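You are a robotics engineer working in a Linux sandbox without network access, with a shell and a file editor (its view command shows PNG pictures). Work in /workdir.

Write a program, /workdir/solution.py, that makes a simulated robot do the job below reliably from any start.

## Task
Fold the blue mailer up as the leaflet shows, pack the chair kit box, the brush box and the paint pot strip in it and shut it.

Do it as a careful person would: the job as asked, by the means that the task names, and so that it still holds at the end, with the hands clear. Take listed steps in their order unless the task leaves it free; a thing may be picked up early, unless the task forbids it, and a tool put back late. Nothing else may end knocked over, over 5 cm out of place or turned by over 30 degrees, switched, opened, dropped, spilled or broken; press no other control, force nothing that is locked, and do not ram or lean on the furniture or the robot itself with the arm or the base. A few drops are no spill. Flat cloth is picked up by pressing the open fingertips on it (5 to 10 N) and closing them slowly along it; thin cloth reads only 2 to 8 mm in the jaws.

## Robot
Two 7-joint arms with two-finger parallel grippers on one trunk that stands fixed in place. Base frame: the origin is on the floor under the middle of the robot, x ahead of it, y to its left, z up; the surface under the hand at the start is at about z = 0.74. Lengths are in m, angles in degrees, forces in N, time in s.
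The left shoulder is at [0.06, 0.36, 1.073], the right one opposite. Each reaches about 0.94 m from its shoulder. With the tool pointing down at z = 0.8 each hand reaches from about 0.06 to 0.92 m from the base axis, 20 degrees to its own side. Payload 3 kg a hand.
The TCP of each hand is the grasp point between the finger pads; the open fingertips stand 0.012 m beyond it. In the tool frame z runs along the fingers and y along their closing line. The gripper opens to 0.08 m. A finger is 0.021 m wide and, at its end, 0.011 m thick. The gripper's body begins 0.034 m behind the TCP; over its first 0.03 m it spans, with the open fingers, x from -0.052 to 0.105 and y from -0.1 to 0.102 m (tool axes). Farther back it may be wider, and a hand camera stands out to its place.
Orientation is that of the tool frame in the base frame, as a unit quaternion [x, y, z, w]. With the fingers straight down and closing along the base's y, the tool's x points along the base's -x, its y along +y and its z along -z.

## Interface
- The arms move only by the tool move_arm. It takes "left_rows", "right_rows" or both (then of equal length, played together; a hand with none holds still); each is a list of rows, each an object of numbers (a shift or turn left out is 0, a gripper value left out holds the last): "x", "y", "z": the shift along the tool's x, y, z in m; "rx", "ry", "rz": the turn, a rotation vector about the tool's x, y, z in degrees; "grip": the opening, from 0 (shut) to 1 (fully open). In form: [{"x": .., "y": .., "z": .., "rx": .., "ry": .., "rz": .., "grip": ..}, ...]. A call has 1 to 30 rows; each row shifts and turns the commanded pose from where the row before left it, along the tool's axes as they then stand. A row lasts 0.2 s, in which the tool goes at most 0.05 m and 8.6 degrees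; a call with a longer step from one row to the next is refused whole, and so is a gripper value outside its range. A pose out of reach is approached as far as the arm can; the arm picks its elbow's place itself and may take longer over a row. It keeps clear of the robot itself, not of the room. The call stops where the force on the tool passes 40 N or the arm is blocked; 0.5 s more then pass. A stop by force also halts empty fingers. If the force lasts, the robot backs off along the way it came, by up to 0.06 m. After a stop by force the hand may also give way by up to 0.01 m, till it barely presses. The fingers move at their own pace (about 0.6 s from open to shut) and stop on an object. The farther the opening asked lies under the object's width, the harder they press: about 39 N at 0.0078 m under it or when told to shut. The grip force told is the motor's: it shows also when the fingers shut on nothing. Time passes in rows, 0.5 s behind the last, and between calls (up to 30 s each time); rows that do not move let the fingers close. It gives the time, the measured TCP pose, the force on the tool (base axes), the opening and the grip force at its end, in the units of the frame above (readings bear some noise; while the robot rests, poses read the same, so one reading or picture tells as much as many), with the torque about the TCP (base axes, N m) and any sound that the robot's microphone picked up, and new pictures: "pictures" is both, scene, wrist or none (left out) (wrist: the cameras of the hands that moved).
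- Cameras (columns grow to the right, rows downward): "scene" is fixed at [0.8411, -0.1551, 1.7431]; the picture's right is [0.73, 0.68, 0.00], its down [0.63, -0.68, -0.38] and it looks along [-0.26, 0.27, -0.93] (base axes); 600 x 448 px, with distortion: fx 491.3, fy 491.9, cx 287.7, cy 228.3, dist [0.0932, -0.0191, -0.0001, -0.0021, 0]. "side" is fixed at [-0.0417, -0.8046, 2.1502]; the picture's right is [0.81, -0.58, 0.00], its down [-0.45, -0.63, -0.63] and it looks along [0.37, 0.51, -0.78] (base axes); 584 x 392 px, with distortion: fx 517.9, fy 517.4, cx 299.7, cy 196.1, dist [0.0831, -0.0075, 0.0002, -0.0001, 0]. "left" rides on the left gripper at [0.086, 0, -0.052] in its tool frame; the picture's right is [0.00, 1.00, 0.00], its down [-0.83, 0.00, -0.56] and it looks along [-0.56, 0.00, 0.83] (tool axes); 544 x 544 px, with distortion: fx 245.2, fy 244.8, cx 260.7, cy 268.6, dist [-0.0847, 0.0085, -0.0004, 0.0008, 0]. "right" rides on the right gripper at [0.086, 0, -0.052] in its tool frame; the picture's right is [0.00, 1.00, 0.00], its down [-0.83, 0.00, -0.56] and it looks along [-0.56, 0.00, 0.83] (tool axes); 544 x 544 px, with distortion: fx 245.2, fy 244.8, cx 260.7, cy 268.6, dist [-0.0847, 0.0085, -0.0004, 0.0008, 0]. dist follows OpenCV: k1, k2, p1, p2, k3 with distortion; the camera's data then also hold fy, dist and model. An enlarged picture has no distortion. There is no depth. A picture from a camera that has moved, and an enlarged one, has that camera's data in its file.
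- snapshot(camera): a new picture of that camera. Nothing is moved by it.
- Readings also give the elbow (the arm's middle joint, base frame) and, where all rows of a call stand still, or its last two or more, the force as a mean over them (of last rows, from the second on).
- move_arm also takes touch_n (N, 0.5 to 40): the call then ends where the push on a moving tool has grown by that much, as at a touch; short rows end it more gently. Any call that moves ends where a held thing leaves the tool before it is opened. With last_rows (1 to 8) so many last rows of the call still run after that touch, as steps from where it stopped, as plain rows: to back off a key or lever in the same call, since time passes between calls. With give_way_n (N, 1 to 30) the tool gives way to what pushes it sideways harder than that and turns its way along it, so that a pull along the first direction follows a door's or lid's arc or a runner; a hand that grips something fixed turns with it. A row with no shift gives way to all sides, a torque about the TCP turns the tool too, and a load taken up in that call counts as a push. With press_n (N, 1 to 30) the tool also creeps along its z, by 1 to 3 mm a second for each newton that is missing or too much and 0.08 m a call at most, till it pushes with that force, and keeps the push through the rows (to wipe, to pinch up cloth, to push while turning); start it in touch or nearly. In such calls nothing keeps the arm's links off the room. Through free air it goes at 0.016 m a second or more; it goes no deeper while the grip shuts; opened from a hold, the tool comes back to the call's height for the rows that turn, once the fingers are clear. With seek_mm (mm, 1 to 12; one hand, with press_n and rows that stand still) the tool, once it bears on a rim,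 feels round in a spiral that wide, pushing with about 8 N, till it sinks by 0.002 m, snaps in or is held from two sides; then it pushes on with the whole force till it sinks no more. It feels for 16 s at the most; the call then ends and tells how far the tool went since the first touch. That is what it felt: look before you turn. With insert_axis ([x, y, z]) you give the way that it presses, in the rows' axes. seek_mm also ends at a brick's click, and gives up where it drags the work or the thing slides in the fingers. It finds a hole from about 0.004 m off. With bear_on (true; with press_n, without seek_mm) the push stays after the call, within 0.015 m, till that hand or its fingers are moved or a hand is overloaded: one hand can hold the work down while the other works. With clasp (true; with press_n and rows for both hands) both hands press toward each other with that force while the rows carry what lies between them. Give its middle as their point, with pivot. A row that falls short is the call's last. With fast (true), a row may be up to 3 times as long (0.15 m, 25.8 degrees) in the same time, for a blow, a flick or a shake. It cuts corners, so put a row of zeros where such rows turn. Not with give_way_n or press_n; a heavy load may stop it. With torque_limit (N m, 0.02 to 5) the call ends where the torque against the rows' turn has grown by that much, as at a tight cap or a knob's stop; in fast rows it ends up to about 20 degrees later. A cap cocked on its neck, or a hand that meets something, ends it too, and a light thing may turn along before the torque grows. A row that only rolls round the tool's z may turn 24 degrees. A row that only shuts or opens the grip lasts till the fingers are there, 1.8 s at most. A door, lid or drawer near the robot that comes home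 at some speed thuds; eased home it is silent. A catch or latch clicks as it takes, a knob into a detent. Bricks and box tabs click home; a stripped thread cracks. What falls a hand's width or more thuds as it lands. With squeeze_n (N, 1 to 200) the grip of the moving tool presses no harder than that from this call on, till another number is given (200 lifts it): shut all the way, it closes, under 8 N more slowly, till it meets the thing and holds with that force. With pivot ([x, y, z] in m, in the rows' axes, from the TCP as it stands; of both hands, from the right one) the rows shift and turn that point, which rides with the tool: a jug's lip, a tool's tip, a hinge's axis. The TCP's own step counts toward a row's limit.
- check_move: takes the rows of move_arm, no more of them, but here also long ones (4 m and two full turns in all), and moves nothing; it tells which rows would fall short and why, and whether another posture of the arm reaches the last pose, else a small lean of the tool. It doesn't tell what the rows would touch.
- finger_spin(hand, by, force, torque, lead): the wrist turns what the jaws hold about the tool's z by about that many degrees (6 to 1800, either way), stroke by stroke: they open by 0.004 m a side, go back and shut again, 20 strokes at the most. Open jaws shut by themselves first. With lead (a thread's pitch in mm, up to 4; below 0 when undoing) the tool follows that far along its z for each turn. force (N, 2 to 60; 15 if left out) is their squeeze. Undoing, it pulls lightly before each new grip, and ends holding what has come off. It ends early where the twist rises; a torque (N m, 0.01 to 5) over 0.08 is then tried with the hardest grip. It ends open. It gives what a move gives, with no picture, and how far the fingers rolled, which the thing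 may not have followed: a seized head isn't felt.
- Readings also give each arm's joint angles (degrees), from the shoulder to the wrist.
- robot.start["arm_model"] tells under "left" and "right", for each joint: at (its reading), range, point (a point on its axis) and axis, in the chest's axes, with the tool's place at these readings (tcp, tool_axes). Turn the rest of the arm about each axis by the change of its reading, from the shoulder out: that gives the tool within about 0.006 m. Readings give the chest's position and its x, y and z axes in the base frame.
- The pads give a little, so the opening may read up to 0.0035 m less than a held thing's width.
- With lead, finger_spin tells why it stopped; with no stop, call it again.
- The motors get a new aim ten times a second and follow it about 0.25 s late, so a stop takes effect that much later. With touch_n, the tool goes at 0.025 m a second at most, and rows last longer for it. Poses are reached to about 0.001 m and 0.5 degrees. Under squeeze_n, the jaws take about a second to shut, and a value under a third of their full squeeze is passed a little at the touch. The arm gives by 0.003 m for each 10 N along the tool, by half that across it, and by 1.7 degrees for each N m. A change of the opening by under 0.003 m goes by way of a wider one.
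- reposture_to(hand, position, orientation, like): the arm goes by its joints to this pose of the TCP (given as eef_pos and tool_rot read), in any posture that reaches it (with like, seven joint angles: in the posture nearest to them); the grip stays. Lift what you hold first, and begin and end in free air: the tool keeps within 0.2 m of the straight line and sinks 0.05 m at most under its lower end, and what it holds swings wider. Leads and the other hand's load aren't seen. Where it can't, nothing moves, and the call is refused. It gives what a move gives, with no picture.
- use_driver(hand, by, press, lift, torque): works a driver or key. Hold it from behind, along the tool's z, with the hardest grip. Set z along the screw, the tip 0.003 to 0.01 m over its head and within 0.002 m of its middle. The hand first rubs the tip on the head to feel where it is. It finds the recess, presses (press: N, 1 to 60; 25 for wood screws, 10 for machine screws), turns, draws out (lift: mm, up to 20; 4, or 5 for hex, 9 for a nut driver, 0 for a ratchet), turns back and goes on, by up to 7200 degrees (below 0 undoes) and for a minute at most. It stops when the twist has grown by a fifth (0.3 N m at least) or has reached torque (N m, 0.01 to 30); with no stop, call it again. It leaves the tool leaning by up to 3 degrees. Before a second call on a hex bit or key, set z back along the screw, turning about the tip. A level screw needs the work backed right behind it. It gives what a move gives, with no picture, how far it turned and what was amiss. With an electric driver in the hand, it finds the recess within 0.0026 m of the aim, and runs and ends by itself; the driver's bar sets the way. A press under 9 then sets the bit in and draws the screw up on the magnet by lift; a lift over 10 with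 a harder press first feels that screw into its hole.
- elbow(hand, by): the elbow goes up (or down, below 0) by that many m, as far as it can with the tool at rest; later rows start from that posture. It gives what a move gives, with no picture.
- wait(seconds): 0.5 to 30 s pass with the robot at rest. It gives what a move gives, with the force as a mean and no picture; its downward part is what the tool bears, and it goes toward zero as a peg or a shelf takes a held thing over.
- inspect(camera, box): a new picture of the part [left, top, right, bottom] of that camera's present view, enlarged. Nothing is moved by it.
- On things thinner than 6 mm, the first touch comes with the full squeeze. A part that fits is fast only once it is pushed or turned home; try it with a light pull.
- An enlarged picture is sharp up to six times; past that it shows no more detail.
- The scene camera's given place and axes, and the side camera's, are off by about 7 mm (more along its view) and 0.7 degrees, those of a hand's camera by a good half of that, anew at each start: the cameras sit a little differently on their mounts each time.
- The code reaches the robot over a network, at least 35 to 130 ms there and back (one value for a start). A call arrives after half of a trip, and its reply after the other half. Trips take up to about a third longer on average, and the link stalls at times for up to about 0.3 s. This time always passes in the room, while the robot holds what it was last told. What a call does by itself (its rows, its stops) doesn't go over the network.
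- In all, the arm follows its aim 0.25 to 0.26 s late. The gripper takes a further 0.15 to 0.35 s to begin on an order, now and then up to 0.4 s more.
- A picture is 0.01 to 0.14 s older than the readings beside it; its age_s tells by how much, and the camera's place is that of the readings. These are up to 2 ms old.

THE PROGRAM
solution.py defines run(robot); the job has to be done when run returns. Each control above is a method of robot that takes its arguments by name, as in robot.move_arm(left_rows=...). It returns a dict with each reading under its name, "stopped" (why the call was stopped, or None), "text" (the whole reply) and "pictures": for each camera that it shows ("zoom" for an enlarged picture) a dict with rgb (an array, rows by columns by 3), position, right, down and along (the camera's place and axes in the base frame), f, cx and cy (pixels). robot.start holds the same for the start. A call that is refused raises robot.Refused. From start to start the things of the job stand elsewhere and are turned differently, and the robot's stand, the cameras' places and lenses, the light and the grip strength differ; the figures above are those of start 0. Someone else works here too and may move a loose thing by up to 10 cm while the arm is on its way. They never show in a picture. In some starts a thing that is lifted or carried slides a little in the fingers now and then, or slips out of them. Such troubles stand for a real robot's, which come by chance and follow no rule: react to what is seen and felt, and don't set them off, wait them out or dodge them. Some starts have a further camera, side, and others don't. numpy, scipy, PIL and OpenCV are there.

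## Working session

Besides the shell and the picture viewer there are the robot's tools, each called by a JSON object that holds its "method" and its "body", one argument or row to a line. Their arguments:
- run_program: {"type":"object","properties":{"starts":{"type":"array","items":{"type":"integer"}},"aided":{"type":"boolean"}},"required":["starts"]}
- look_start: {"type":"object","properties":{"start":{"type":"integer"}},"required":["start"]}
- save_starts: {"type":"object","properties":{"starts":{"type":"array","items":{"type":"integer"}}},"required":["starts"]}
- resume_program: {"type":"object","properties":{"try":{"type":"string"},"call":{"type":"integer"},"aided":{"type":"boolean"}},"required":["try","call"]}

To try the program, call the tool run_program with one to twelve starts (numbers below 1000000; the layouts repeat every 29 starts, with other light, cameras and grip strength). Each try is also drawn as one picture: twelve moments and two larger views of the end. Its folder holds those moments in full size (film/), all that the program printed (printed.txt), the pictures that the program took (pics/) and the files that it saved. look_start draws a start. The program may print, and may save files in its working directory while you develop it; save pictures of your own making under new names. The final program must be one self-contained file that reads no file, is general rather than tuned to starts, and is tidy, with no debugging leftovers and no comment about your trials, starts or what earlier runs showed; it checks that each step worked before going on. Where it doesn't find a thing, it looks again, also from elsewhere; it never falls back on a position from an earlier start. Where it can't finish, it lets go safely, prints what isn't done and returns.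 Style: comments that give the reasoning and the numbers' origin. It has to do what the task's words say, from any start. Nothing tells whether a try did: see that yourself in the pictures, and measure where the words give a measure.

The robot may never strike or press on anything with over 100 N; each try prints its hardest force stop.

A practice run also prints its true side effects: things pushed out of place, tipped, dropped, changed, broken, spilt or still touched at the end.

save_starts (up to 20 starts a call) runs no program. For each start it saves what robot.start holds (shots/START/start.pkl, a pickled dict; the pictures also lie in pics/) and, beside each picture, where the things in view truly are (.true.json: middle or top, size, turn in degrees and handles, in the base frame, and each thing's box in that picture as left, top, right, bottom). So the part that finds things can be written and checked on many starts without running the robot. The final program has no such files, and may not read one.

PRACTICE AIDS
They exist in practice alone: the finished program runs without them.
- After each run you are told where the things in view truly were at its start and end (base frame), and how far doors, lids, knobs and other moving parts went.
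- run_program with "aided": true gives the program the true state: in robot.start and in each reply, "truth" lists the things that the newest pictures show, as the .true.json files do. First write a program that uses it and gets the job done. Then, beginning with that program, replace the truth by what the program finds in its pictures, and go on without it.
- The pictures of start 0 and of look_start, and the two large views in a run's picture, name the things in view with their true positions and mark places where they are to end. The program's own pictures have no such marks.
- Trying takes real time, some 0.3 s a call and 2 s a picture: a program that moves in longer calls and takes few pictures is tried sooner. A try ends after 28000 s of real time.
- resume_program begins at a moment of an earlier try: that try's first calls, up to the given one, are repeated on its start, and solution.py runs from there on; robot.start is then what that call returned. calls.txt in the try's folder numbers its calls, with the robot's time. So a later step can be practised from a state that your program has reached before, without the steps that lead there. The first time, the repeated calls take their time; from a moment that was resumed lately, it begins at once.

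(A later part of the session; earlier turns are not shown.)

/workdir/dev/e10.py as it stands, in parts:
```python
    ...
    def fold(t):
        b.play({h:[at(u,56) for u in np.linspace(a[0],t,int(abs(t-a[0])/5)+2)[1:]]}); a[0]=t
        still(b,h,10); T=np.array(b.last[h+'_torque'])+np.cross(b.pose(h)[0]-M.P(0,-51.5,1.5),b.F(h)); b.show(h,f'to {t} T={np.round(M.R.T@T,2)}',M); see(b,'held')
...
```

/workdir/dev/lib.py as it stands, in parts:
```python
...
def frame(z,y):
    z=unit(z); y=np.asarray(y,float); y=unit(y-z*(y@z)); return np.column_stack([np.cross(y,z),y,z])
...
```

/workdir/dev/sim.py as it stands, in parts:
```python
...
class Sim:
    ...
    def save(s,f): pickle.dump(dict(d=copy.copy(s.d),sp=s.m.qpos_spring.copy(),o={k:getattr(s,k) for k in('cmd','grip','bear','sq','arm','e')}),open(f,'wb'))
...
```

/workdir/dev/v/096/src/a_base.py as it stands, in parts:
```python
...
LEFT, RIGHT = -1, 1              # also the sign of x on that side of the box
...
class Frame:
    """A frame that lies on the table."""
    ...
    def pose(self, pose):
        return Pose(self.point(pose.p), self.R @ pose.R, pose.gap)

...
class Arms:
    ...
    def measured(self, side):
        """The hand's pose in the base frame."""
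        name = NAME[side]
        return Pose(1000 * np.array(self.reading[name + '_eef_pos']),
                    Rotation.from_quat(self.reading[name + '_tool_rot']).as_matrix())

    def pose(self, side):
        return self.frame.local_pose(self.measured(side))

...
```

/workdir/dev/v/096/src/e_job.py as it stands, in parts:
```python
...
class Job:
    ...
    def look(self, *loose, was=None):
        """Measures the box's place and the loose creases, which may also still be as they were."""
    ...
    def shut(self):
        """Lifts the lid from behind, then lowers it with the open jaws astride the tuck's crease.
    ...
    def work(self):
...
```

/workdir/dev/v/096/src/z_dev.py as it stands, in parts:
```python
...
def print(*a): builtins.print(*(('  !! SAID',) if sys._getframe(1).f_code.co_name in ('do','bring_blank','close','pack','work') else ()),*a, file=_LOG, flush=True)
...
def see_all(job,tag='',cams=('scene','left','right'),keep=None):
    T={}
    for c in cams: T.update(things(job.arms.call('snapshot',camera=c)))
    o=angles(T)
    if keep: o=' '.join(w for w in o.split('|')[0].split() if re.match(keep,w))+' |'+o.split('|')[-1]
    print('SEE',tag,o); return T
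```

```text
truly, parts that move: blue mailer left outer wall turns from 90 (shut) to 0 (open) degrees: -0 at the start, -0.2 to 90.4 on the way, 89.6 at the end; blue mailer left wall top turns from 90 (shut) to 0 (open) degrees: -0 at the start, -0 to 96.7 on the way, 92.5 at the end; blue mailer left back ear turns from 90 (shut) to 0 (open) degrees: 0 at the start, -1.1 to 90.5 on the way, 89.4 at the end; blue mailer left front ear turns from 90 (shut) to 0 (open) degrees: -0 at the start, -35.4 to 90 on the way, 89.4 at the end; blue mailer left inner wall turns from 90 (shut) to 0 (open) degrees: -0 at the start, -0 to 110.2 on the way, 86.9 at the end; blue mailer back wall turns from 90 (shut) to 0 (open) degrees: -0 at the start, -0 to 135.5 on the way, 86.4 at the end; blue mailer front wall turns from 90 (shut) to 0 (open) degrees: 0 at the start, -14.8 to 151.4 on the way, 84.8 at the end; blue mailer left lid wing turns from 90 (shut) to 0 (open) degrees: 0 at the start, -8.3 to 172 on the way, 94 at the end
The mailer is folded, packed and shut.

start 127: the program ran to its end; ended at 800 s after 398 calls; force stops 0; side effects: none; picture: runs/096_start127/film.png
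truly, at the start (base frame, m): blue mailer middle [0.726, 0.341, 0.741], turned 142.0 degrees; chair kit box middle [0.662, -0.065, 0.76], turned -171.0 degrees; blue mailer inside top [0.723, 0.338, 0.743], turned 142.0 degrees; brush box middle [0.675, -0.149, 0.76], turned -171.0 degrees; paint pot strip middle [0.687, -0.223, 0.76], turned -171.0 degrees; packing board middle [0.675, -0.149, 0.746], turned -171.0 degrees; blue mailer right back ear middle [0.589, 0.341, 0.741], turned to 0.0 degrees (shut 90.0, open 0.0); blue mailer back wall middle [0.673, 0.274, 0.741], turned to -0.0 degrees (shut 90.0, open 0.0); blue mailer right lid wing middle [0.542, 0.271, 0.741], turned to 0.0 degrees (shut 90.0, open 0.0); blue mailer right outer wall middle [0.629, 0.416, 0.741], turned to -0.0 degrees (shut 90.0, open 0.0); blue mailer lid middle [0.622, 0.208, 0.741], turned to -0.0 degrees (shut 90.0, open 0.0); blue mailer right wall top middle [0.6, 0.439, 0.741], turned to -0.0 degrees (shut 90.0, open 0.0); blue mailer right inner wall middle [0.572, 0.461, 0.741], turned to -0.0 degrees (shut 90.0, open 0.0); blue mailer right front ear middle [0.692, 0.473, 0.741], turned to -0.0 degrees (shut 90.0, open 0.0); blue mailer tuck flap middle [0.573, 0.145, 0.741], turned to -0.0 degrees (shut 90.0, open 0.0); blue mailer left back ear middle [0.759, 0.209, 0.741], turned to 0.0 degrees (shut 90.0, open 0.0)
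truly, at the end (base frame, m): blue mailer middle [0.559, 0.166, 0.741], turned -90.0 degrees; chair kit box middle [0.56, 0.166, 0.751], turned -89.0 degrees; blue mailer inside top [0.563, 0.166, 0.743], turned -90.0 degrees; brush box middle [0.561, 0.165, 0.767], turned -89.0 degrees; paint pot strip middle [0.56, 0.164, 0.783], turned -90.0 degrees; blue mailer left wall top middle [0.559, 0.252, 0.808], turned to 92.1 degrees (shut 90.0, open 0.0); blue mailer right wall top middle [0.56, 0.081, 0.808], turned to 94.0 degrees (shut 90.0, open 0.0); blue mailer left lid wing middle [0.564, 0.242, 0.783], turned to 93.9 degrees (shut 90.0, open 0.0); blue mailer right lid wing middle [0.565, 0.091, 0.783], turned to 93.0 degrees (shut 90.0, open 0.0); blue mailer left front ear middle [0.527, 0.251, 0.775], turned to 89.4 degrees (shut 90.0, open 0.0); blue mailer left outer wall middle [0.559, 0.255, 0.775], turned to 89.6 degrees (shut 90.0, open 0.0); blue mailer right front ear middle [0.528, 0.081, 0.775], turned to 89.4 degrees (shut 90.0, open 0.0); blue mailer right outer wall middle [0.56, 0.078, 0.775], turned to 89.6 degrees (shut 90.0, open 0.0); blue mailer left inner wall middle [0.559, 0.248, 0.776], turned to 87.3 degrees (shut 90.0, open 0.0); blue mailer right inner wall middle [0.56, 0.085, 0.775], turned to 85.4 degrees (shut 90.0, open 0.0); blue mailer lid middle [0.564, 0.166, 0.808], turned to 93.7 degrees (shut 90.0, open 0.0)
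truly, parts that move: blue mailer right back ear turns from 90 (shut) to 0 (open) degrees: 0 at the start, -1.4 to 91.1 on the way, 90 at the end; blue mailer back wall turns from 90 (shut) to 0 (open) degrees: -0 at the start, -0 to 136 on the way, 87 at the end; blue mailer right lid wing turns from 90 (shut) to 0 (open) degrees: 0 at the start, 0 to 172 on the way, 93 at the end; blue mailer right outer wall turns from 90 (shut) to 0 (open) degrees: -0 at the start, -0.2 to 90.4 on the way, 89.6 at the end; blue mailer lid turns from 90 (shut) to 0 (open) degrees: -0 at the start, -119.1 to 93.7 on the way, 93.7 at the end; blue mailer right wall top turns from 90 (shut) to 0 (open) degrees: -0 at the start, -0 to 98.1 on the way, 94 at the end; blue mailer right inner wall turns from 90 (shut) to 0 (open) degrees: -0 at the start, -0 to 110.4 on the way, 85.4 at the end; blue mailer right front ear turns from 90 (shut) to 0 (open) degrees: -0 at the start, -37.3 to 91.4 on the way, 89.4 at the end
The mailer is folded, packed and shut.
```

View /workdir/runs/096_start114/film.png

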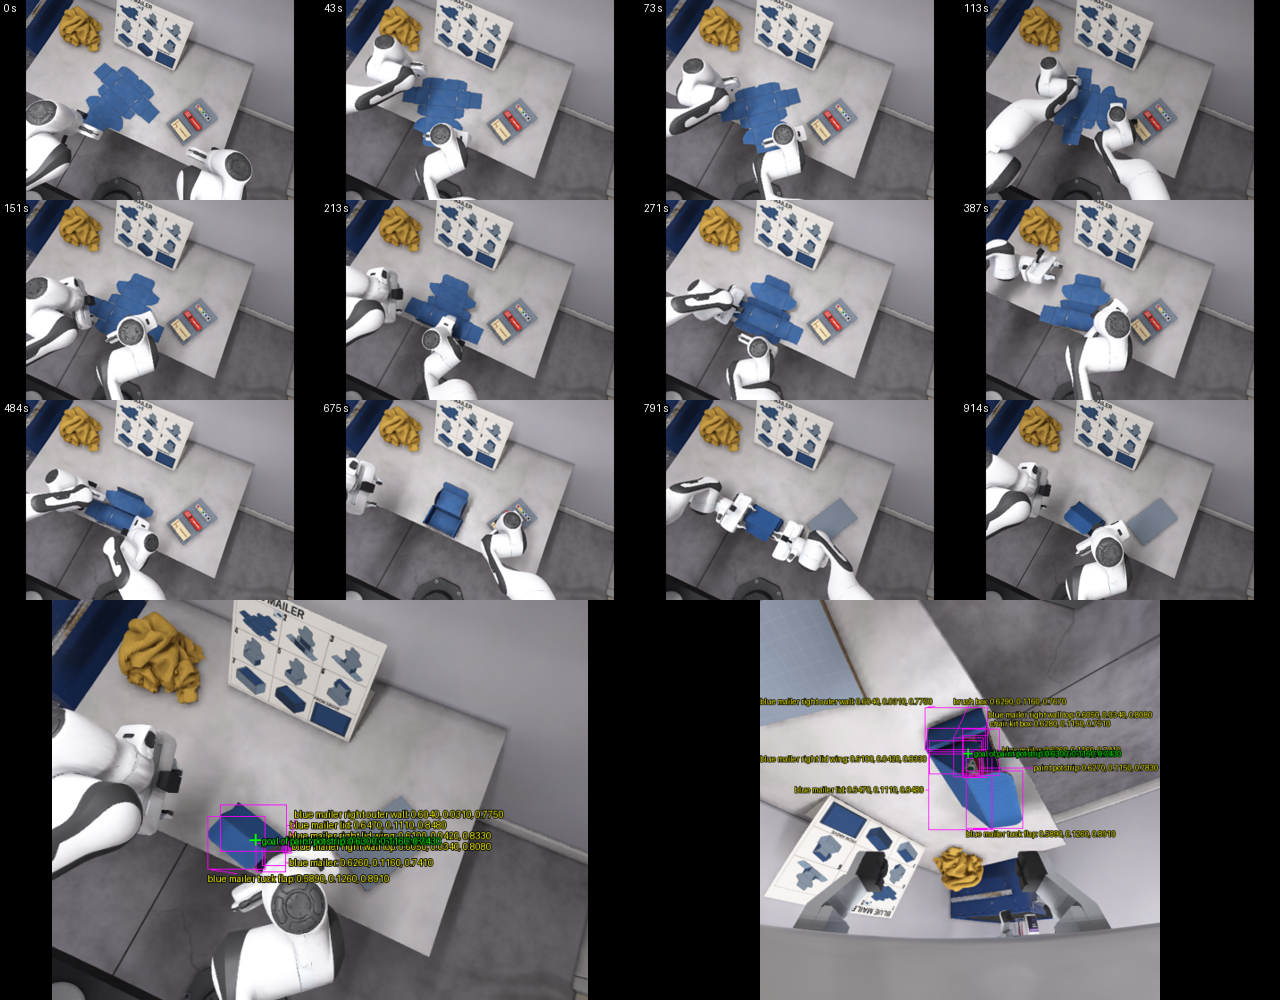

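```bash
cd /workdir; ls runs/096_start114 runs/096_start114/film; ls runs/096_start114/pics | grep png | tail -22; tail -n 125 runs/096_start114/calls.txt | awk '{printf "%s:%s:%s ",$1,$2,substr($4,1,4)}'
```

```text
runs/096_start114:
calls.txt
film
film.png
pics
printed.txt
solution.py

runs/096_start114/film:
00_0s.png
01_43s.png
02_73s.png
03_113s.png
04_151s.png
05_213s.png
06_271s.png
07_387s.png
08_484s.png
09_675s.png
10_791s.png
11_914s.png
384_left.png
391_right.png
393_right.png
395_right.png
397_right.png
404_right.png
405_left.png
411_right.png
413_right.png
415_right.png
417_right.png
423_right.png
424_left.png
431_right.png
434_left.png
435_right.png
455_left.png
456_right.png
476_left.png
477_right.png
497_left.png
498_right.png
325:666.0:move 326:668.3:move 327:668.4:snap 328:670.6:move 329:670.6:snap 330:672.6:move 331:672.7:snap 332:675.1:move 333:676.5:move 334:678.1:move 335:680.1:move 336:682.0:move 337:682.0:snap 338:682.2:snap 339:685.4:move 340:689.5:move 341:690.6:move 342:691.6:move 343:693.0:move 344:694.1:move 345:694.2:snap 346:697.0:move 347:697.1:snap 348:699.2:move 349:699.3:snap 350:701.1:move 351:701.2:snap 352:703.5:move 353:705.2:move 354:706.9:move 355:708.9:move 356:711.6:move 357:711.6:snap 358:711.9:snap 359:715.8:move 360:719.3:move 361:720.7:move 362:722.1:move 363:723.3:move 364:723.3:snap 365:726.1:move 366:726.2:snap 367:728.8:move 368:728.9:snap 369:730.9:move 370:731.0:snap 371:732.7:move 372:734.2:move 373:735.7:move 374:737.7:move 375:740.9:move 376:740.9:snap 377:741.3:snap 378:744.4:move 379:747.5:move 380:748.6:move 381:750.0:move 382:751.7:move 383:751.7:snap 384:753.2:move 385:754.8:move 386:754.9:snap 387:755.0:snap 388:761.2:move 389:762.4:move 390:763.9:move 391:765.5:move 392:772.1:move 393:773.3:move 394:777.0:move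 395:779.0:move 396:785.1:move 397:785.9:move 398:786.8:move 399:787.5:move 400:788.5:move 401:791.5:move 402:792.8:move 403:797.4:move 404:802.2:move 405:804.8:move 406:804.8:snap 407:804.9:snap 408:813.0:move 409:814.1:move 410:815.7:move 411:817.3:move 412:823.8:move 413:824.6:move 414:828.4:move 415:830.1:move 416:836.3:move 417:837.1:move 418:837.9:move 419:838.6:move 420:839.4:move 421:842.4:move 422:843.8:move 423:849.2:move 424:853.8:move 425:857.1:move 426:857.2:snap 427:857.3:snap 428:865.3:move 429:866.6:move 430:868.2:move 431:869.8:move 432:877.1:move 433:878.0:move 434:882.6:move 435:884.4:move 436:890.6:move 437:891.4:move 438:892.2:move 439:892.9:move 440:893.7:move 441:896.7:move 442:898.0:move 443:902.6:move 444:907.2:move 445:910.0:move 446:910.0:snap 447:910.2:snap 448:912.9:move 449:913.7:move 
```

```bash
cd /workdir; python3 - <<'E'
from PIL import Image
d='runs/096_start114/'
a=Image.open(d+'film/10_791s.png'); print(a.size)
W=Image.new('RGB',(1500,1000))
w,h=a.size
W.paste(a.crop((int(w*.2),int(h*.35),int(w*.62),int(h*.85))).resize((560,500),Image.LANCZOS),(0,0))
for k,(n,p) in enumerate((('434_left',(560,0)),('435_right',(1030,0)),('455_left',(0,500)),('456_right',(500,500)),('431_right',(1000,500)))):
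    im=Image.open(d+f'pics/{n}.png').crop((130,150,410,430)).resize((470,470),Image.LANCZOS); W.paste(im,p)
W.save('tmp/a.png')
E
cat runs/096_start114/printed.txt; for r in 075_start56 076_start85; do grep -E "FIT" runs/$r/log.txt | tail -4 | cut -c1-160; done
```

```text
(640, 400)
Stopped, as three tries to tuck the lid in have failed.  Not done: shutting the lid.
FIT 3s 624 134 -91.0 err [ 0.5 -0.8 -0. ] FW=44 BW=48 L=1(-1) TF=-6(-4)
FIT 1s 626 135 -90.1 err [ 1.  -0.9 -0.1] FW=88 BW=47 L=1(-1) TF=-6(-4)
FIT 3s 627 133 -90.2 err [ 0.9 -0.8 -0.2] FW=83 BW=46 L=1(-2) TF=-6
FIT 3s 626 132 -90.2 err [ 1.2 -0.6 -0.2] FW=83 BW=44 L=1(-1) TF=-6
  !! FIT 0s 609 120 -90.4 err [ 4.5 -3.7 -0.4] FW=88(88) BW=86(83) L=-72(-66) TF=44
FIT 0s 604 125 -90.5 err [-0.9  0.6 -0.5] FW=83 BW=83 L=-67 TF=44
  !! FIT 2s 603 122 -89.9 err [ 0.3 -2.5  0.1] FW=89 BW=86 L=93(81) TF=88
FIT 1s 603 123 -89.7 err [ 0.6 -2.4  0.3] FW=88 BW=86 L=95(96) TF=88
```

View /workdir/tmp/a.png

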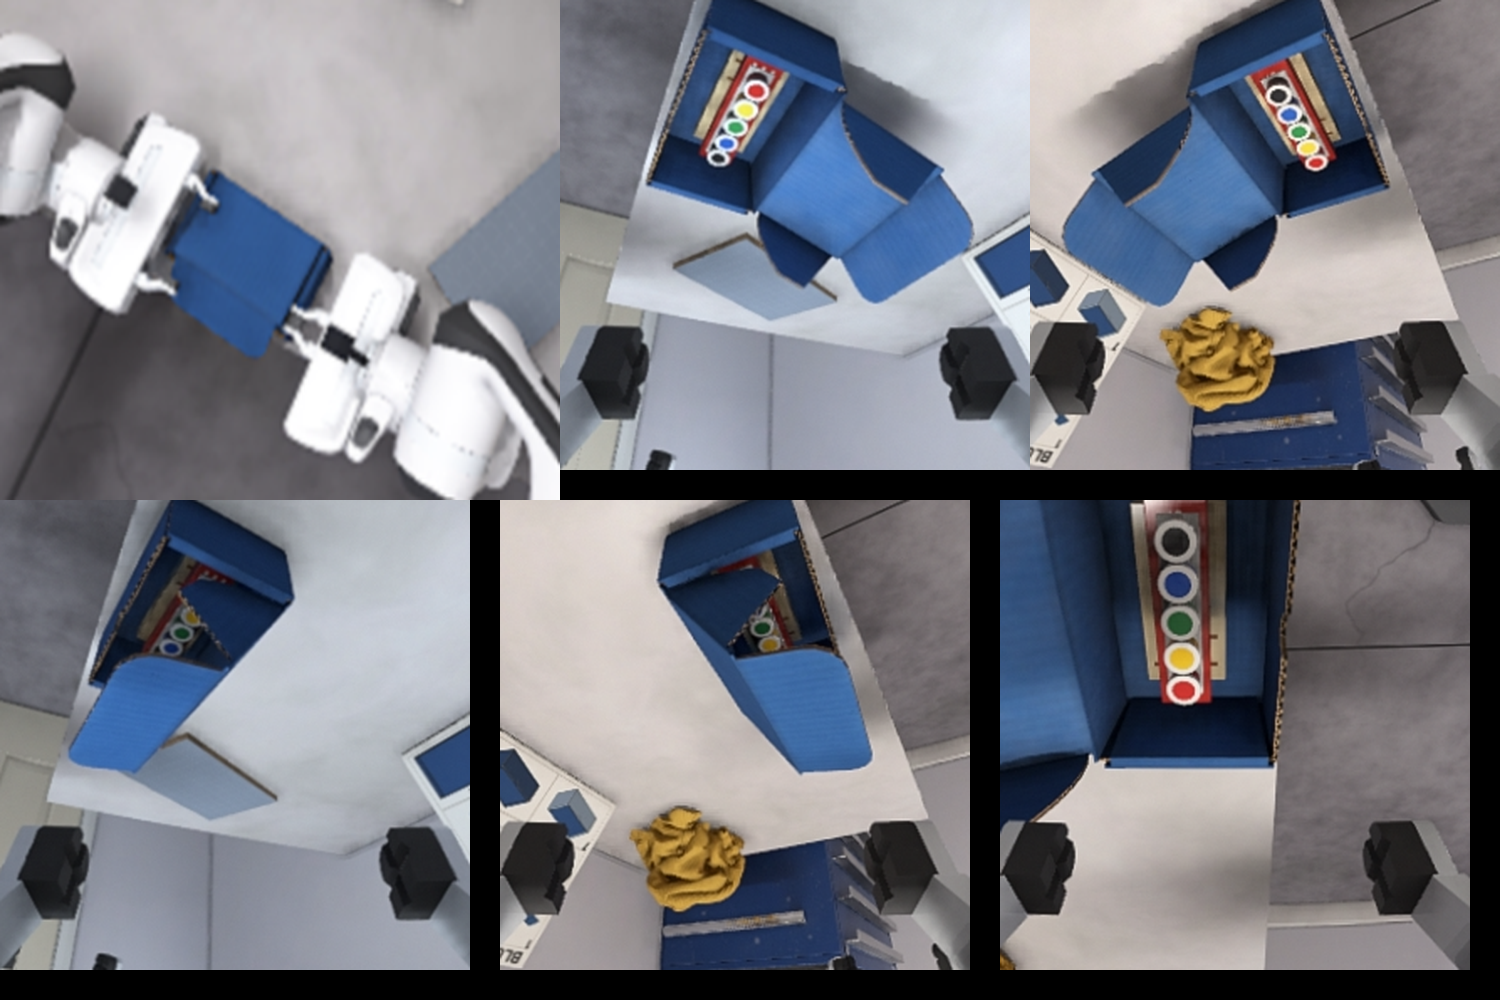

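```bash
cd /workdir
cat > dev/src/m.py <<'E'
def MAIN(job):
    arms=job.arms; tog=arms.together; _C[0]=387
    T=see_all(job,'start'); m=T['blue mailer']
    arms.frame=Frame(1000*m['centre'][0],1000*m['centre'][1],m['yaw'])
    for n in job.fold:
        job.fold[n]=T['blue mailer '+n]['now'] if 'blue mailer '+n in T else 90
    job.edge=550.0; job.front_at_rest=86.0
    job.look()
    def together(paths,*a,**k):
        r=tog(paths,*a,**k)
        if LEFT in paths:
            e=Rotation.from_matrix(arms.frame.pose(paths[LEFT][-1]).R.T@arms.measured(LEFT).R).as_rotvec(degrees=True)
            see_all(job,f'{e} {arms.pose(LEFT).p-paths[LEFT][-1].p}',('scene',),r'FW|BW|L=|TF')
        return r
    arms.together=together
    job.shut()
E
dev/build vision m.py
```

```text
(no output)
```

{"method": "resume_program", "body": {
  "try": "096_start114",
  "call": 387,
  "aided": true
}}

```text
start 114: the program ran to its end; ended at 741 s after 5 calls; force stops 8, the hardest at 55 N; side effects: goods board was pushed out of place; picture: runs/097_start114/film.png
truly, at the start (base frame, m): blue mailer middle [0.776, 0.199, 0.741], turned 72.0 degrees; chair kit box middle [0.7, -0.176, 0.76], turned -119.0 degrees; blue mailer inside top [0.772, 0.2, 0.743], turned 72.0 degrees; brush box middle [0.774, -0.217, 0.76], turned -119.0 degrees; paint pot strip middle [0.84, -0.253, 0.76], turned -119.0 degrees; blue mailer tuck flap middle [0.54, 0.277, 0.741], turned to -0.0 degrees (shut 90.0, open 0.0); blue mailer left lid wing middle [0.584, 0.155, 0.741], turned to 0.0 degrees (shut 90.0, open 0.0); blue mailer lid middle [0.616, 0.252, 0.741], turned to -0.0 degrees (shut 90.0, open 0.0); packing board middle [0.774, -0.217, 0.746], turned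 -119.0 degrees; blue mailer left back ear middle [0.663, 0.123, 0.741], turned to 0.0 degrees (shut 90.0, open 0.0); blue mailer back wall middle [0.695, 0.225, 0.741], turned to -0.0 degrees (shut 90.0, open 0.0); blue mailer right lid wing middle [0.648, 0.348, 0.741], turned to 0.0 degrees (shut 90.0, open 0.0); blue mailer right back ear middle [0.73, 0.327, 0.741], turned to 0.0 degrees (shut 90.0, open 0.0); blue mailer left outer wall middle [0.737, 0.083, 0.741], turned to -0.0 degrees (shut 90.0, open 0.0); blue mailer left wall top middle [0.726, 0.048, 0.741], turned to -0.0 degrees (shut 90.0, open 0.0); blue mailer left inner wall middle [0.715, 0.014, 0.741], turned to -0.0 degrees (shut 90.0, open 0.0)
truly, at the end (base frame, m): blue mailer middle [0.788, 0.166, 0.742], turned -170.0 degrees; chair kit box middle [0.804, -0.182, 0.76], turned -147.0 degrees; blue mailer inside top [0.788, 0.162, 0.743], turned -170.0 degrees; brush box middle [0.851, -0.252, 0.76], turned -147.0 degrees; paint pot strip middle [0.893, -0.313, 0.76], turned -147.0 degrees; blue mailer front wall middle [0.773, 0.249, 0.742], turned to 0.1 degrees (shut 90.0, open 0.0); blue mailer right inner wall middle [0.596, 0.133, 0.742], turned to 0.0 degrees (shut 90.0, open 0.0); blue mailer left front ear middle [0.879, 0.267, 0.742], turned to 0.3 degrees (shut 90.0, open 0.0); blue mailer right wall top middle [0.631, 0.139, 0.742], turned to -0.0 degrees (shut 90.0, open 0.0); blue mailer right outer wall middle [0.667, 0.145, 0.742], turned to -0.0 degrees (shut 90.0, open 0.0); blue mailer left outer wall middle [0.908, 0.187, 0.742], turned to -0.0 degrees (shut 90.0, open 0.0); blue mailer right back ear middle [0.696, 0.065, 0.742], turned to 0.0 degrees (shut 90.0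, open 0.0); blue mailer left wall top middle [0.944, 0.193, 0.742], turned to -0.0 degrees (shut 90.0, open 0.0); blue mailer right front ear middle [0.667, 0.23, 0.742], turned to 0.1 degrees (shut 90.0, open 0.0); blue mailer left inner wall middle [0.979, 0.199, 0.742], turned to 0.0 degrees (shut 90.0, open 0.0); blue mailer back wall middle [0.802, 0.082, 0.742], turned to -0.0 degrees (shut 90.0, open 0.0)
truly, parts that move: blue mailer tuck flap turns from 90 (shut) to 0 (open) degrees: -0 at the start, -0.2 to 0.1 on the way, -0.2 at the end; blue mailer left lid wing turns from 90 (shut) to 0 (open) degrees: 0 at the start, 0 to 0.3 on the way, 0.3 at the end; blue mailer lid turns from 90 (shut) to 0 (open) degrees: -0 at the start, -0 to 0.1 on the way, 0.1 at the end; blue mailer left back ear turns from 90 (shut) to 0 (open) degrees: 0 at the start, 0 to 0.3 on the way, 0.3 at the end; blue mailer back wall turns from 90 (shut) to 0 (open) degrees: -0 at the start, -0.1 to 0.1 on the way, -0 at the end; blue mailer right lid wing turns from 90 (shut) to 0 (open) degrees: 0 at the start, -0.1 to 0.9 on the way, -0 at the end; blue mailer right back ear turns from 90 (shut) to 0 (open) degrees: 0 at the start, 0 to 0.1 on the way, 0 at the end; blue mailer left outer wall turns from 90 (shut) to 0 (open) degrees: -0 at the start, -0 to 0.1 on the way, -0 at the end
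```

```bash
cd /workdir; cp tmp/cand.py solution.py; cut -c1-230 runs/097_start114/log.txt; grep -E "shut|pin_side" runs/076_start85/log.txt | cut -c1-140
```

```text
SEE start  | 788 166 -170.0
#391 look L[-43.1,-91.9,278.0] F[1,0,0] g80.0 q[0,64,13,25,4,99,-113] R[211.9,10.3,283.9] F[0,0,0] g80.0 q[86,35,-50,95,13,50,36]
  !! left hand out of reach, approached as far as the arm can: row 7 (row 7: the arm is stretched; short by 0.017 m and 3.0 degrees)
FAIL Trouble('a pose was out of reach') [('look', 1116), ('together', 232)]
END  | 788 166 -170.0
#366 pin_side R[96.9,-35.2,106.9] F[1,1,0] g0.0 q[-18,54,45,113,86,50,20]
#367 pin_side R[96.9,-35.3,85.3] F[1,0,-1] g0.0 q[-18,58,44,111,85,49,19]
#368 pin_side R[96.4,-34.5,81.4] F[0,-1,7] g0.0 q[-18,59,44,110,85,49,19]
#369 pin_side R[95.8,-33.6,80.9] F[-1,0,21] g0.0 q[-18,59,44,110,85,50,19]
#370 shut L[-142.4,140.4,69.7] F[0,0,-1] g0.1 q[-3,70,-11,70,91,103,41]
#371 shut L[-62.5,140.0,70.5] F[1,0,0] g0.1 q[3,67,-9,74,95,97,40]
#372 shut L[-62.0,50.7,145.5] F[0,1,0] g0.1 q[5,44,-10,104,91,97,92]
#373 shut L[-62.1,33.5,176.6] F[1,1,0] g62.2 q[6,38,-11,110,91,97,90]
#374 shut L[-62.3,-9.1,96.1] F[1,-3,2] g62.2 q[6,45,-10,112,91,98,12]
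#375 shut L[-62.2,-8.4,96.6] F[-1,-2,5] g62.5 q[6,45,-10,112,91,98,14]
#376 shut L[-62.0,-8.6,96.0] F[-1,-3,5] g62.1 q[6,45,-10,112,91,98,15]
#377 shut L[-62.3,-7.9,95.5] F[1,-2,7] g62.1 q[5,46,-10,112,91,98,17]
#378 shut L[-62.3,-7.7,95.1] F[-1,-4,6] g62.8 q[5,46,-10,112,91,98,19]
#379 shut L[-62.8,-16.5,89.7] F[-1,2,9] g79.7 q[5,46,-10,113,90,97,24]
#380 shut L[-62.1,-17.9,111.6] F[1,0,0] g79.7 q[6,42,-11,116,91,98,26]
#381 shut L[-240.1,-19.6,229.7] F[0,0,0] g79.7 q[14,7,-22,127,34,56,-30]
  !! SAID The mailer is folded, packed and shut.
```

```bash
cd /workdir
cat > dev/src/m.py <<'E'
def MAIN(job):
    arms=job.arms; tog=arms.together
    def together(paths,*a,**k):
        r=tog(paths,*a,**k); f=sys._getframe(1); names=[]
        while f: names.append(f.f_code.co_name); f=f.f_back
        if 'shut' in names and 'together' not in names[:1]:
            s=list(paths)[0]
            e=Rotation.from_matrix(arms.frame.pose(paths[s][-1]).R.T@arms.measured(s).R).as_rotvec(degrees=True)
            see_all(job,f'{e} {arms.pose(s).p-paths[s][-1].p}',('scene',),r'FW|BW|L=|TF')
        return r
    arms.together=together
    job.work()
E
dev/build vision m.py
```

```text
(no output)
```

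{"method": "run_program", "body": {
  "starts": [114,143,172],
  "aided": true
}}

```text
start 114: the program ran to its end; ended at 916 s after 484 calls; force stops 2, the hardest at 40 N; side effects: none; picture: runs/098_start114/film.png
truly, at the start (base frame, m): blue mailer middle [0.776, 0.199, 0.741], turned 72.0 degrees; chair kit box middle [0.7, -0.176, 0.76], turned -119.0 degrees; blue mailer inside top [0.772, 0.2, 0.743], turned 72.0 degrees; brush box middle [0.774, -0.217, 0.76], turned -119.0 degrees; paint pot strip middle [0.84, -0.253, 0.76], turned -119.0 degrees; blue mailer tuck flap middle [0.54, 0.277, 0.741], turned to -0.0 degrees (shut 90.0, open 0.0); blue mailer left lid wing middle [0.584, 0.155, 0.741], turned to 0.0 degrees (shut 90.0, open 0.0); blue mailer lid middle [0.616, 0.252, 0.741], turned to -0.0 degrees (shut 90.0, open 0.0); packing board middle [0.774, -0.217, 0.746], turned -119.0 degrees; blue mailer left back ear middle [0.663, 0.123, 0.741], turned to 0.0 degrees (shut 90.0, open 0.0); blue mailer back wall middle [0.695, 0.225, 0.741], turned to -0.0 degrees (shut 90.0, open 0.0); blue mailer right lid wing middle [0.648, 0.348, 0.741], turned to 0.0 degrees (shut 90.0, open 0.0); blue mailer right back ear middle [0.73, 0.327, 0.741], turned to 0.0 degrees (shut 90.0, open 0.0); blue mailer left outer wall middle [0.737, 0.083, 0.741], turned to -0.0 degrees (shut 90.0, open 0.0); blue mailer left wall top middle [0.726, 0.048, 0.741], turned to -0.0 degrees (shut 90.0, open 0.0); blue mailer left inner wall middle [0.715, 0.014, 0.741], turned to -0.0 degrees (shut 90.0, open 0.0)
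truly, at the end (base frame, m): blue mailer middle [0.611, 0.127, 0.741], turned -91.0 degrees; chair kit box middle [0.614, 0.126, 0.751], turned -91.0 degrees; blue mailer inside top [0.615, 0.127, 0.743], turned -91.0 degrees; brush box middle [0.611, 0.126, 0.767], turned -91.0 degrees; paint pot strip middle [0.612, 0.125, 0.783], turned -94.0 degrees; blue mailer left wall top middle [0.613, 0.212, 0.808], turned to 92.9 degrees (shut 90.0, open 0.0); blue mailer right wall top middle [0.608, 0.042, 0.808], turned to 94.4 degrees (shut 90.0, open 0.0); blue mailer left lid wing middle [0.62, 0.202, 0.783], turned to 94.3 degrees (shut 90.0, open 0.0); blue mailer right lid wing middle [0.617, 0.051, 0.783], turned to 92.6 degrees (shut 90.0, open 0.0); blue mailer left outer wall middle [0.613, 0.215, 0.775], turned to 89.6 degrees (shut 90.0, open 0.0); blue mailer left front ear middle [0.581, 0.213, 0.775], turned to 89.4 degrees (shut 90.0, open 0.0); blue mailer right front ear middle [0.577, 0.042, 0.775], turned to 89.4 degrees (shut 90.0, open 0.0); blue mailer right outer wall middle [0.608, 0.038, 0.775], turned to 89.6 degrees (shut 90.0, open 0.0); blue mailer left inner wall middle [0.613, 0.208, 0.776], turned to 86.5 degrees (shut 90.0, open 0.0); blue mailer right inner wall middle [0.609, 0.045, 0.775], turned to 85.0 degrees (shut 90.0, open 0.0); blue mailer lid middle [0.618, 0.127, 0.807], turned to 95.6 degrees (shut 90.0, open 0.0)
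truly, parts that move: blue mailer tuck flap turns from 90 (shut) to 0 (open) degrees: -0 at the start, -12.2 to 104.6 on the way, 83.2 at the end; blue mailer left lid wing turns from 90 (shut) to 0 (open) degrees: 0 at the start, -1.9 to 172 on the way, 94.3 at the end; blue mailer lid turns from 90 (shut) to 0 (open) degrees: -0 at the start, -117.2 to 95.6 on the way, 95.6 at the end; blue mailer left back ear turns from 90 (shut) to 0 (open) degrees: 0 at the start, 0 to 90.6 on the way, 89.4 at the end; blue mailer back wall turns from 90 (shut) to 0 (open) degrees: -0 at the start, -0 to 133.3 on the way, 85.4 at the end; blue mailer right lid wing turns from 90 (shut) to 0 (open) degrees: 0 at the start, 0 to 172 on the way, 92.6 at the end; blue mailer right back ear turns from 90 (shut) to 0 (open) degrees: 0 at the start, 0 to 91 on the way, 89.4 at the end; blue mailer left outer wall turns from 90 (shut) to 0 (open) degrees: -0 at the start, -0.1 to 90.4 on the way, 89.6 at the end

start 143: the program ran to its end; ended at 798 s after 422 calls; force stops 0; side effects: none; picture: runs/098_start143/film.png
truly, at the start (base frame, m): blue mailer middle [0.776, 0.199, 0.741], turned 72.0 degrees; chair kit box middle [0.7, -0.176, 0.76], turned -119.0 degrees; blue mailer inside top [0.772, 0.2, 0.743], turned 72.0 degrees; brush box middle [0.774, -0.217, 0.76], turned -119.0 degrees; paint pot strip middle [0.84, -0.253, 0.76], turned -119.0 degrees; blue mailer left lid wing middle [0.584, 0.155, 0.741], turned to 0.0 degrees (shut 90.0, open 0.0); blue mailer lid middle [0.616, 0.252, 0.741], turned to -0.0 degrees (shut 90.0, open 0.0); blue mailer tuck flap middle [0.54, 0.277, 0.741], turned to -0.0 degrees (shut 90.0, open 0.0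); blue mailer left back ear middle [0.663, 0.123, 0.741], turned to 0.0 degrees (shut 90.0, open 0.0); blue mailer back wall middle [0.695, 0.225, 0.741], turned to -0.0 degrees (shut 90.0, open 0.0); blue mailer right lid wing middle [0.648, 0.348, 0.741], turned to 0.0 degrees (shut 90.0, open 0.0); blue mailer left outer wall middle [0.737, 0.083, 0.741], turned to -0.0 degrees (shut 90.0, open 0.0); blue mailer right back ear middle [0.73, 0.327, 0.741], turned to 0.0 degrees (shut 90.0, open 0.0); blue mailer left wall top middle [0.726, 0.048, 0.741], turned to -0.0 degrees (shut 90.0, open 0.0); blue mailer left inner wall middle [0.715, 0.014, 0.741], turned to -0.0 degrees (shut 90.0, open 0.0); blue mailer right outer wall middle [0.814, 0.315, 0.741], turned to -0.0 degrees (shut 90.0, open 0.0)
truly, at the end (base frame, m): blue mailer middle [0.611, 0.132, 0.741], turned -90.0 degrees; chair kit box middle [0.614, 0.131, 0.751], turned -90.0 degrees; blue mailer inside top [0.615, 0.132, 0.743], turned -90.0 degrees; brush box middle [0.613, 0.131, 0.767], turned -89.0 degrees; paint pot strip middle [0.612, 0.129, 0.783], turned -89.0 degrees; blue mailer right wall top middle [0.612, 0.047, 0.808], turned to 94.2 degrees (shut 90.0, open 0.0); blue mailer left wall top middle [0.611, 0.218, 0.808], turned to 92.1 degrees (shut 90.0, open 0.0); blue mailer right lid wing middle [0.617, 0.057, 0.783], turned to 92.8 degrees (shut 90.0, open 0.0); blue mailer left lid wing middle [0.616, 0.207, 0.783], turned to 94.5 degrees (shut 90.0, open 0.0); blue mailer right front ear middle [0.58, 0.047, 0.775], turned to 89.4 degrees (shut 90.0, open 0.0); blue mailer right outer wall middle [0.612, 0.044, 0.775], turned to 89.6 degrees (shut 90.0, open 0.0); blue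 mailer right inner wall middle [0.612, 0.051, 0.775], turned to 85.2 degrees (shut 90.0, open 0.0); blue mailer left front ear middle [0.579, 0.217, 0.775], turned to 89.4 degrees (shut 90.0, open 0.0); blue mailer left outer wall middle [0.611, 0.221, 0.775], turned to 89.6 degrees (shut 90.0, open 0.0); blue mailer lid middle [0.616, 0.132, 0.807], turned to 94.0 degrees (shut 90.0, open 0.0); blue mailer left inner wall middle [0.611, 0.214, 0.776], turned to 87.3 degrees (shut 90.0, open 0.0)
truly, parts that move: blue mailer left lid wing turns from 90 (shut) to 0 (open) degrees: 0 at the start, -9.4 to 172 on the way, 94.5 at the end; blue mailer lid turns from 90 (shut) to 0 (open) degrees: -0 at the start, -118.1 to 94 on the way, 94 at the end; blue mailer tuck flap turns from 90 (shut) to 0 (open) degrees: -0 at the start, -12.1 to 109.7 on the way, 85.1 at the end; blue mailer left back ear turns from 90 (shut) to 0 (open) degrees: 0 at the start, -1 to 91.6 on the way, 89.4 at the end; blue mailer back wall turns from 90 (shut) to 0 (open) degrees: -0 at the start, -0 to 135.4 on the way, 87.6 at the end; blue mailer right lid wing turns from 90 (shut) to 0 (open) degrees: 0 at the start, 0 to 172 on the way, 92.8 at the end; blue mailer left outer wall turns from 90 (shut) to 0 (open) degrees: -0 at the start, -0.9 to 90.4 on the way, 89.6 at the end; blue mailer right back ear turns from 90 (shut) to 0 (open) degrees: 0 at the start, -1.1 to 91.1 on the way, 89.4 at the end

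start 172: the program ran to its end; ended at 838 s after 444 calls; force stops 0; side effects: none; picture: runs/098_start172/film.png
truly, at the start (base frame, m): blue mailer middle [0.776, 0.199, 0.741], turned 72.0 degrees; chair kit box middle [0.7, -0.176, 0.76], turned -119.0 degrees; blue mailer inside top [0.772, 0.2, 0.743], turned 72.0 degrees; brush box middle [0.774, -0.217, 0.76], turned -119.0 degrees; paint pot strip middle [0.84, -0.253, 0.76], turned -119.0 degrees; blue mailer tuck flap middle [0.54, 0.277, 0.741], turned to -0.0 degrees (shut 90.0, open 0.0); blue mailer lid middle [0.616, 0.252, 0.741], turned to -0.0 degrees (shut 90.0, open 0.0); blue mailer right lid wing middle [0.648, 0.348, 0.741], turned to 0.0 degrees (shut 90.0, open 0.0); blue mailer left lid wing middle [0.584, 0.155, 0.741], turned to 0.0 degrees (shut 90.0, open 0.0); blue mailer back wall middle [0.695, 0.225, 0.741], turned to -0.0 degrees (shut 90.0, open 0.0); blue mailer right back ear middle [0.73, 0.327, 0.741], turned to 0.0 degrees (shut 90.0, open 0.0); blue mailer left back ear middle [0.663, 0.123, 0.741], turned to 0.0 degrees (shut 90.0, open 0.0); blue mailer right outer wall middle [0.814, 0.315, 0.741], turned to -0.0 degrees (shut 90.0, open 0.0); blue mailer left outer wall middle [0.737, 0.083, 0.741], turned to -0.0 degrees (shut 90.0, open 0.0); packing board middle [0.774, -0.217, 0.746], turned -119.0 degrees; blue mailer right wall top middle [0.826, 0.349, 0.741], turned to -0.0 degrees (shut 90.0, open 0.0)
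truly, at the end (base frame, m): blue mailer middle [0.619, 0.129, 0.741], turned -89.0 degrees; chair kit box middle [0.621, 0.13, 0.751], turned -89.0 degrees; blue mailer inside top [0.623, 0.129, 0.743], turned -89.0 degrees; brush box middle [0.622, 0.129, 0.767], turned -89.0 degrees; paint pot strip middle [0.62, 0.129, 0.783], turned -89.0 degrees; blue mailer right wall top middle [0.621, 0.044, 0.808], turned to 94.0 degrees (shut 90.0, open 0.0); blue mailer left wall top middle [0.617, 0.214, 0.808], turned to 92.7 degrees (shut 90.0, open 0.0); blue mailer right lid wing middle [0.627, 0.053, 0.783], turned to 92.5 degrees (shut 90.0, open 0.0); blue mailer left lid wing middle [0.624, 0.204, 0.783], turned to 94.6 degrees (shut 90.0, open 0.0); blue mailer right front ear middle [0.589, 0.043, 0.775], turned to 89.4 degrees (shut 90.0, open 0.0); blue mailer right outer wall middle [0.621, 0.04, 0.775], turned to 89.6 degrees (shut 90.0, open 0.0); blue mailer right inner wall middle [0.62, 0.048, 0.775], turned to 85.4 degrees (shut 90.0, open 0.0); blue mailer left front ear middle [0.586, 0.214, 0.775], turned to 89.4 degrees (shut 90.0, open 0.0); blue mailer left outer wall middle [0.617, 0.218, 0.775], turned to 89.6 degrees (shut 90.0, open 0.0); blue mailer lid middle [0.624, 0.129, 0.808], turned to 94.3 degrees (shut 90.0, open 0.0); blue mailer left inner wall middle [0.617, 0.21, 0.776], turned to 86.7 degrees (shut 90.0, open 0.0)
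truly, parts that move: blue mailer tuck flap turns from 90 (shut) to 0 (open) degrees: -0 at the start, -11.2 to 109.9 on the way, 84.6 at the end; blue mailer lid turns from 90 (shut) to 0 (open) degrees: -0 at the start, -118.3 to 94.3 on the way, 94.3 at the end; blue mailer right lid wing turns from 90 (shut) to 0 (open) degrees: 0 at the start, 0 to 172 on the way, 92.5 at the end; blue mailer left lid wing turns from 90 (shut) to 0 (open) degrees: 0 at the start, -8.7 to 172 on the way, 94.6 at the end; blue mailer back wall turns from 90 (shut) to 0 (open) degrees: -0 at the start, -0 to 134.2 on the way, 86.7 at the end; blue mailer right back ear turns from 90 (shut) to 0 (open) degrees: 0 at the start, -0.1 to 90.5 on the way, 89.4 at the end; blue mailer left back ear turns from 90 (shut) to 0 (open) degrees: 0 at the start, -0.1 to 90 on the way, 89.4 at the end; blue mailer right outer wall turns from 90 (shut) to 0 (open) degrees: -0 at the start, -0 to 90.4 on the way, 89.6 at the end
```

```bash
cd /workdir; cp tmp/cand.py solution.py; dev/sm 098; for s in 114 143 172; do echo == $s; grep -E "SURVEY|^FIT" runs/098_start$s/log.txt | awk '{printf "(%s %s %s) ",$3,$4,$5}'; echo; done
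```

```text
== 098_start114
  !! stopped in row 25 (right hand): the force on the tool passed its limit at 40 N
  !! SAID Sliding the blank: stopped in row 25 (right hand): the force on the tool passed its limit at 40 N.
  !! stopped in row 18 (right hand): the force on the tool passed its limit at 40 N
  !! SAID Sliding the blank: stopped in row 18 (right hand): the force on the tool passed its limit at 40 N.
== 098_start143
== 098_start172
  !! blank not still
  !! FIT 2s 620 131 -88.8 err [1.1 2.1 0.2] FW=89 BW=88 L=95(77) TF=88
== 114
(544 at 776) (620 135 -92.4) (618 136 -92.1) (620 136 -91.6) (611 155 -90.0) (612 159 -89.7) (610 149 -77.9) (602 149 -77.9) (607 153 -78.2) (610 128 -90.4) (610 126 -90.6) (612 126 -90.9) (615 122 -91.8) (611 123 -92.2) (612 126 -91.9) (610 125 -91.9) (611 121 -92.4) (616 122 -92.0) (616 122 -92.1) (611 126 -92.2) (610 127 -91.5) (612 124 -91.6) 
== 143
(545 at 777) (622 140 -90.3) (622 140 -91.0) (626 141 -89.6) (613 157 -90.0) (612 159 -89.8) (611 148 -77.9) (599 150 -78.0) (606 152 -78.3) (613 128 -89.9) (614 128 -89.5) (615 129 -89.6) (617 126 -89.9) (615 129 -90.3) (616 130 -90.0) (612 131 -90.2) (613 125 -90.3) (617 126 -90.2) (617 126 -90.6) (613 132 -90.7) (611 133 -89.4) (611 134 -89.5) 
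== 172
(545 at 777) (624 135 -91.4) (622 135 -91.6) (625 136 -90.7) (615 155 -90.1) (614 157 -90.2) (612 147 -78.1) (604 148 -78.2) (612 152 -78.3) (613 126 -90.1) (616 125 -89.8) (614 127 -89.5) (618 124 -89.7) (618 125 -89.8) (621 129 -89.3) (619 128 -89.2) (621 122 -89.5) (626 123 -89.0) (625 123 -88.8) (620 128 -89.3) (620 131 -88.7) 
```

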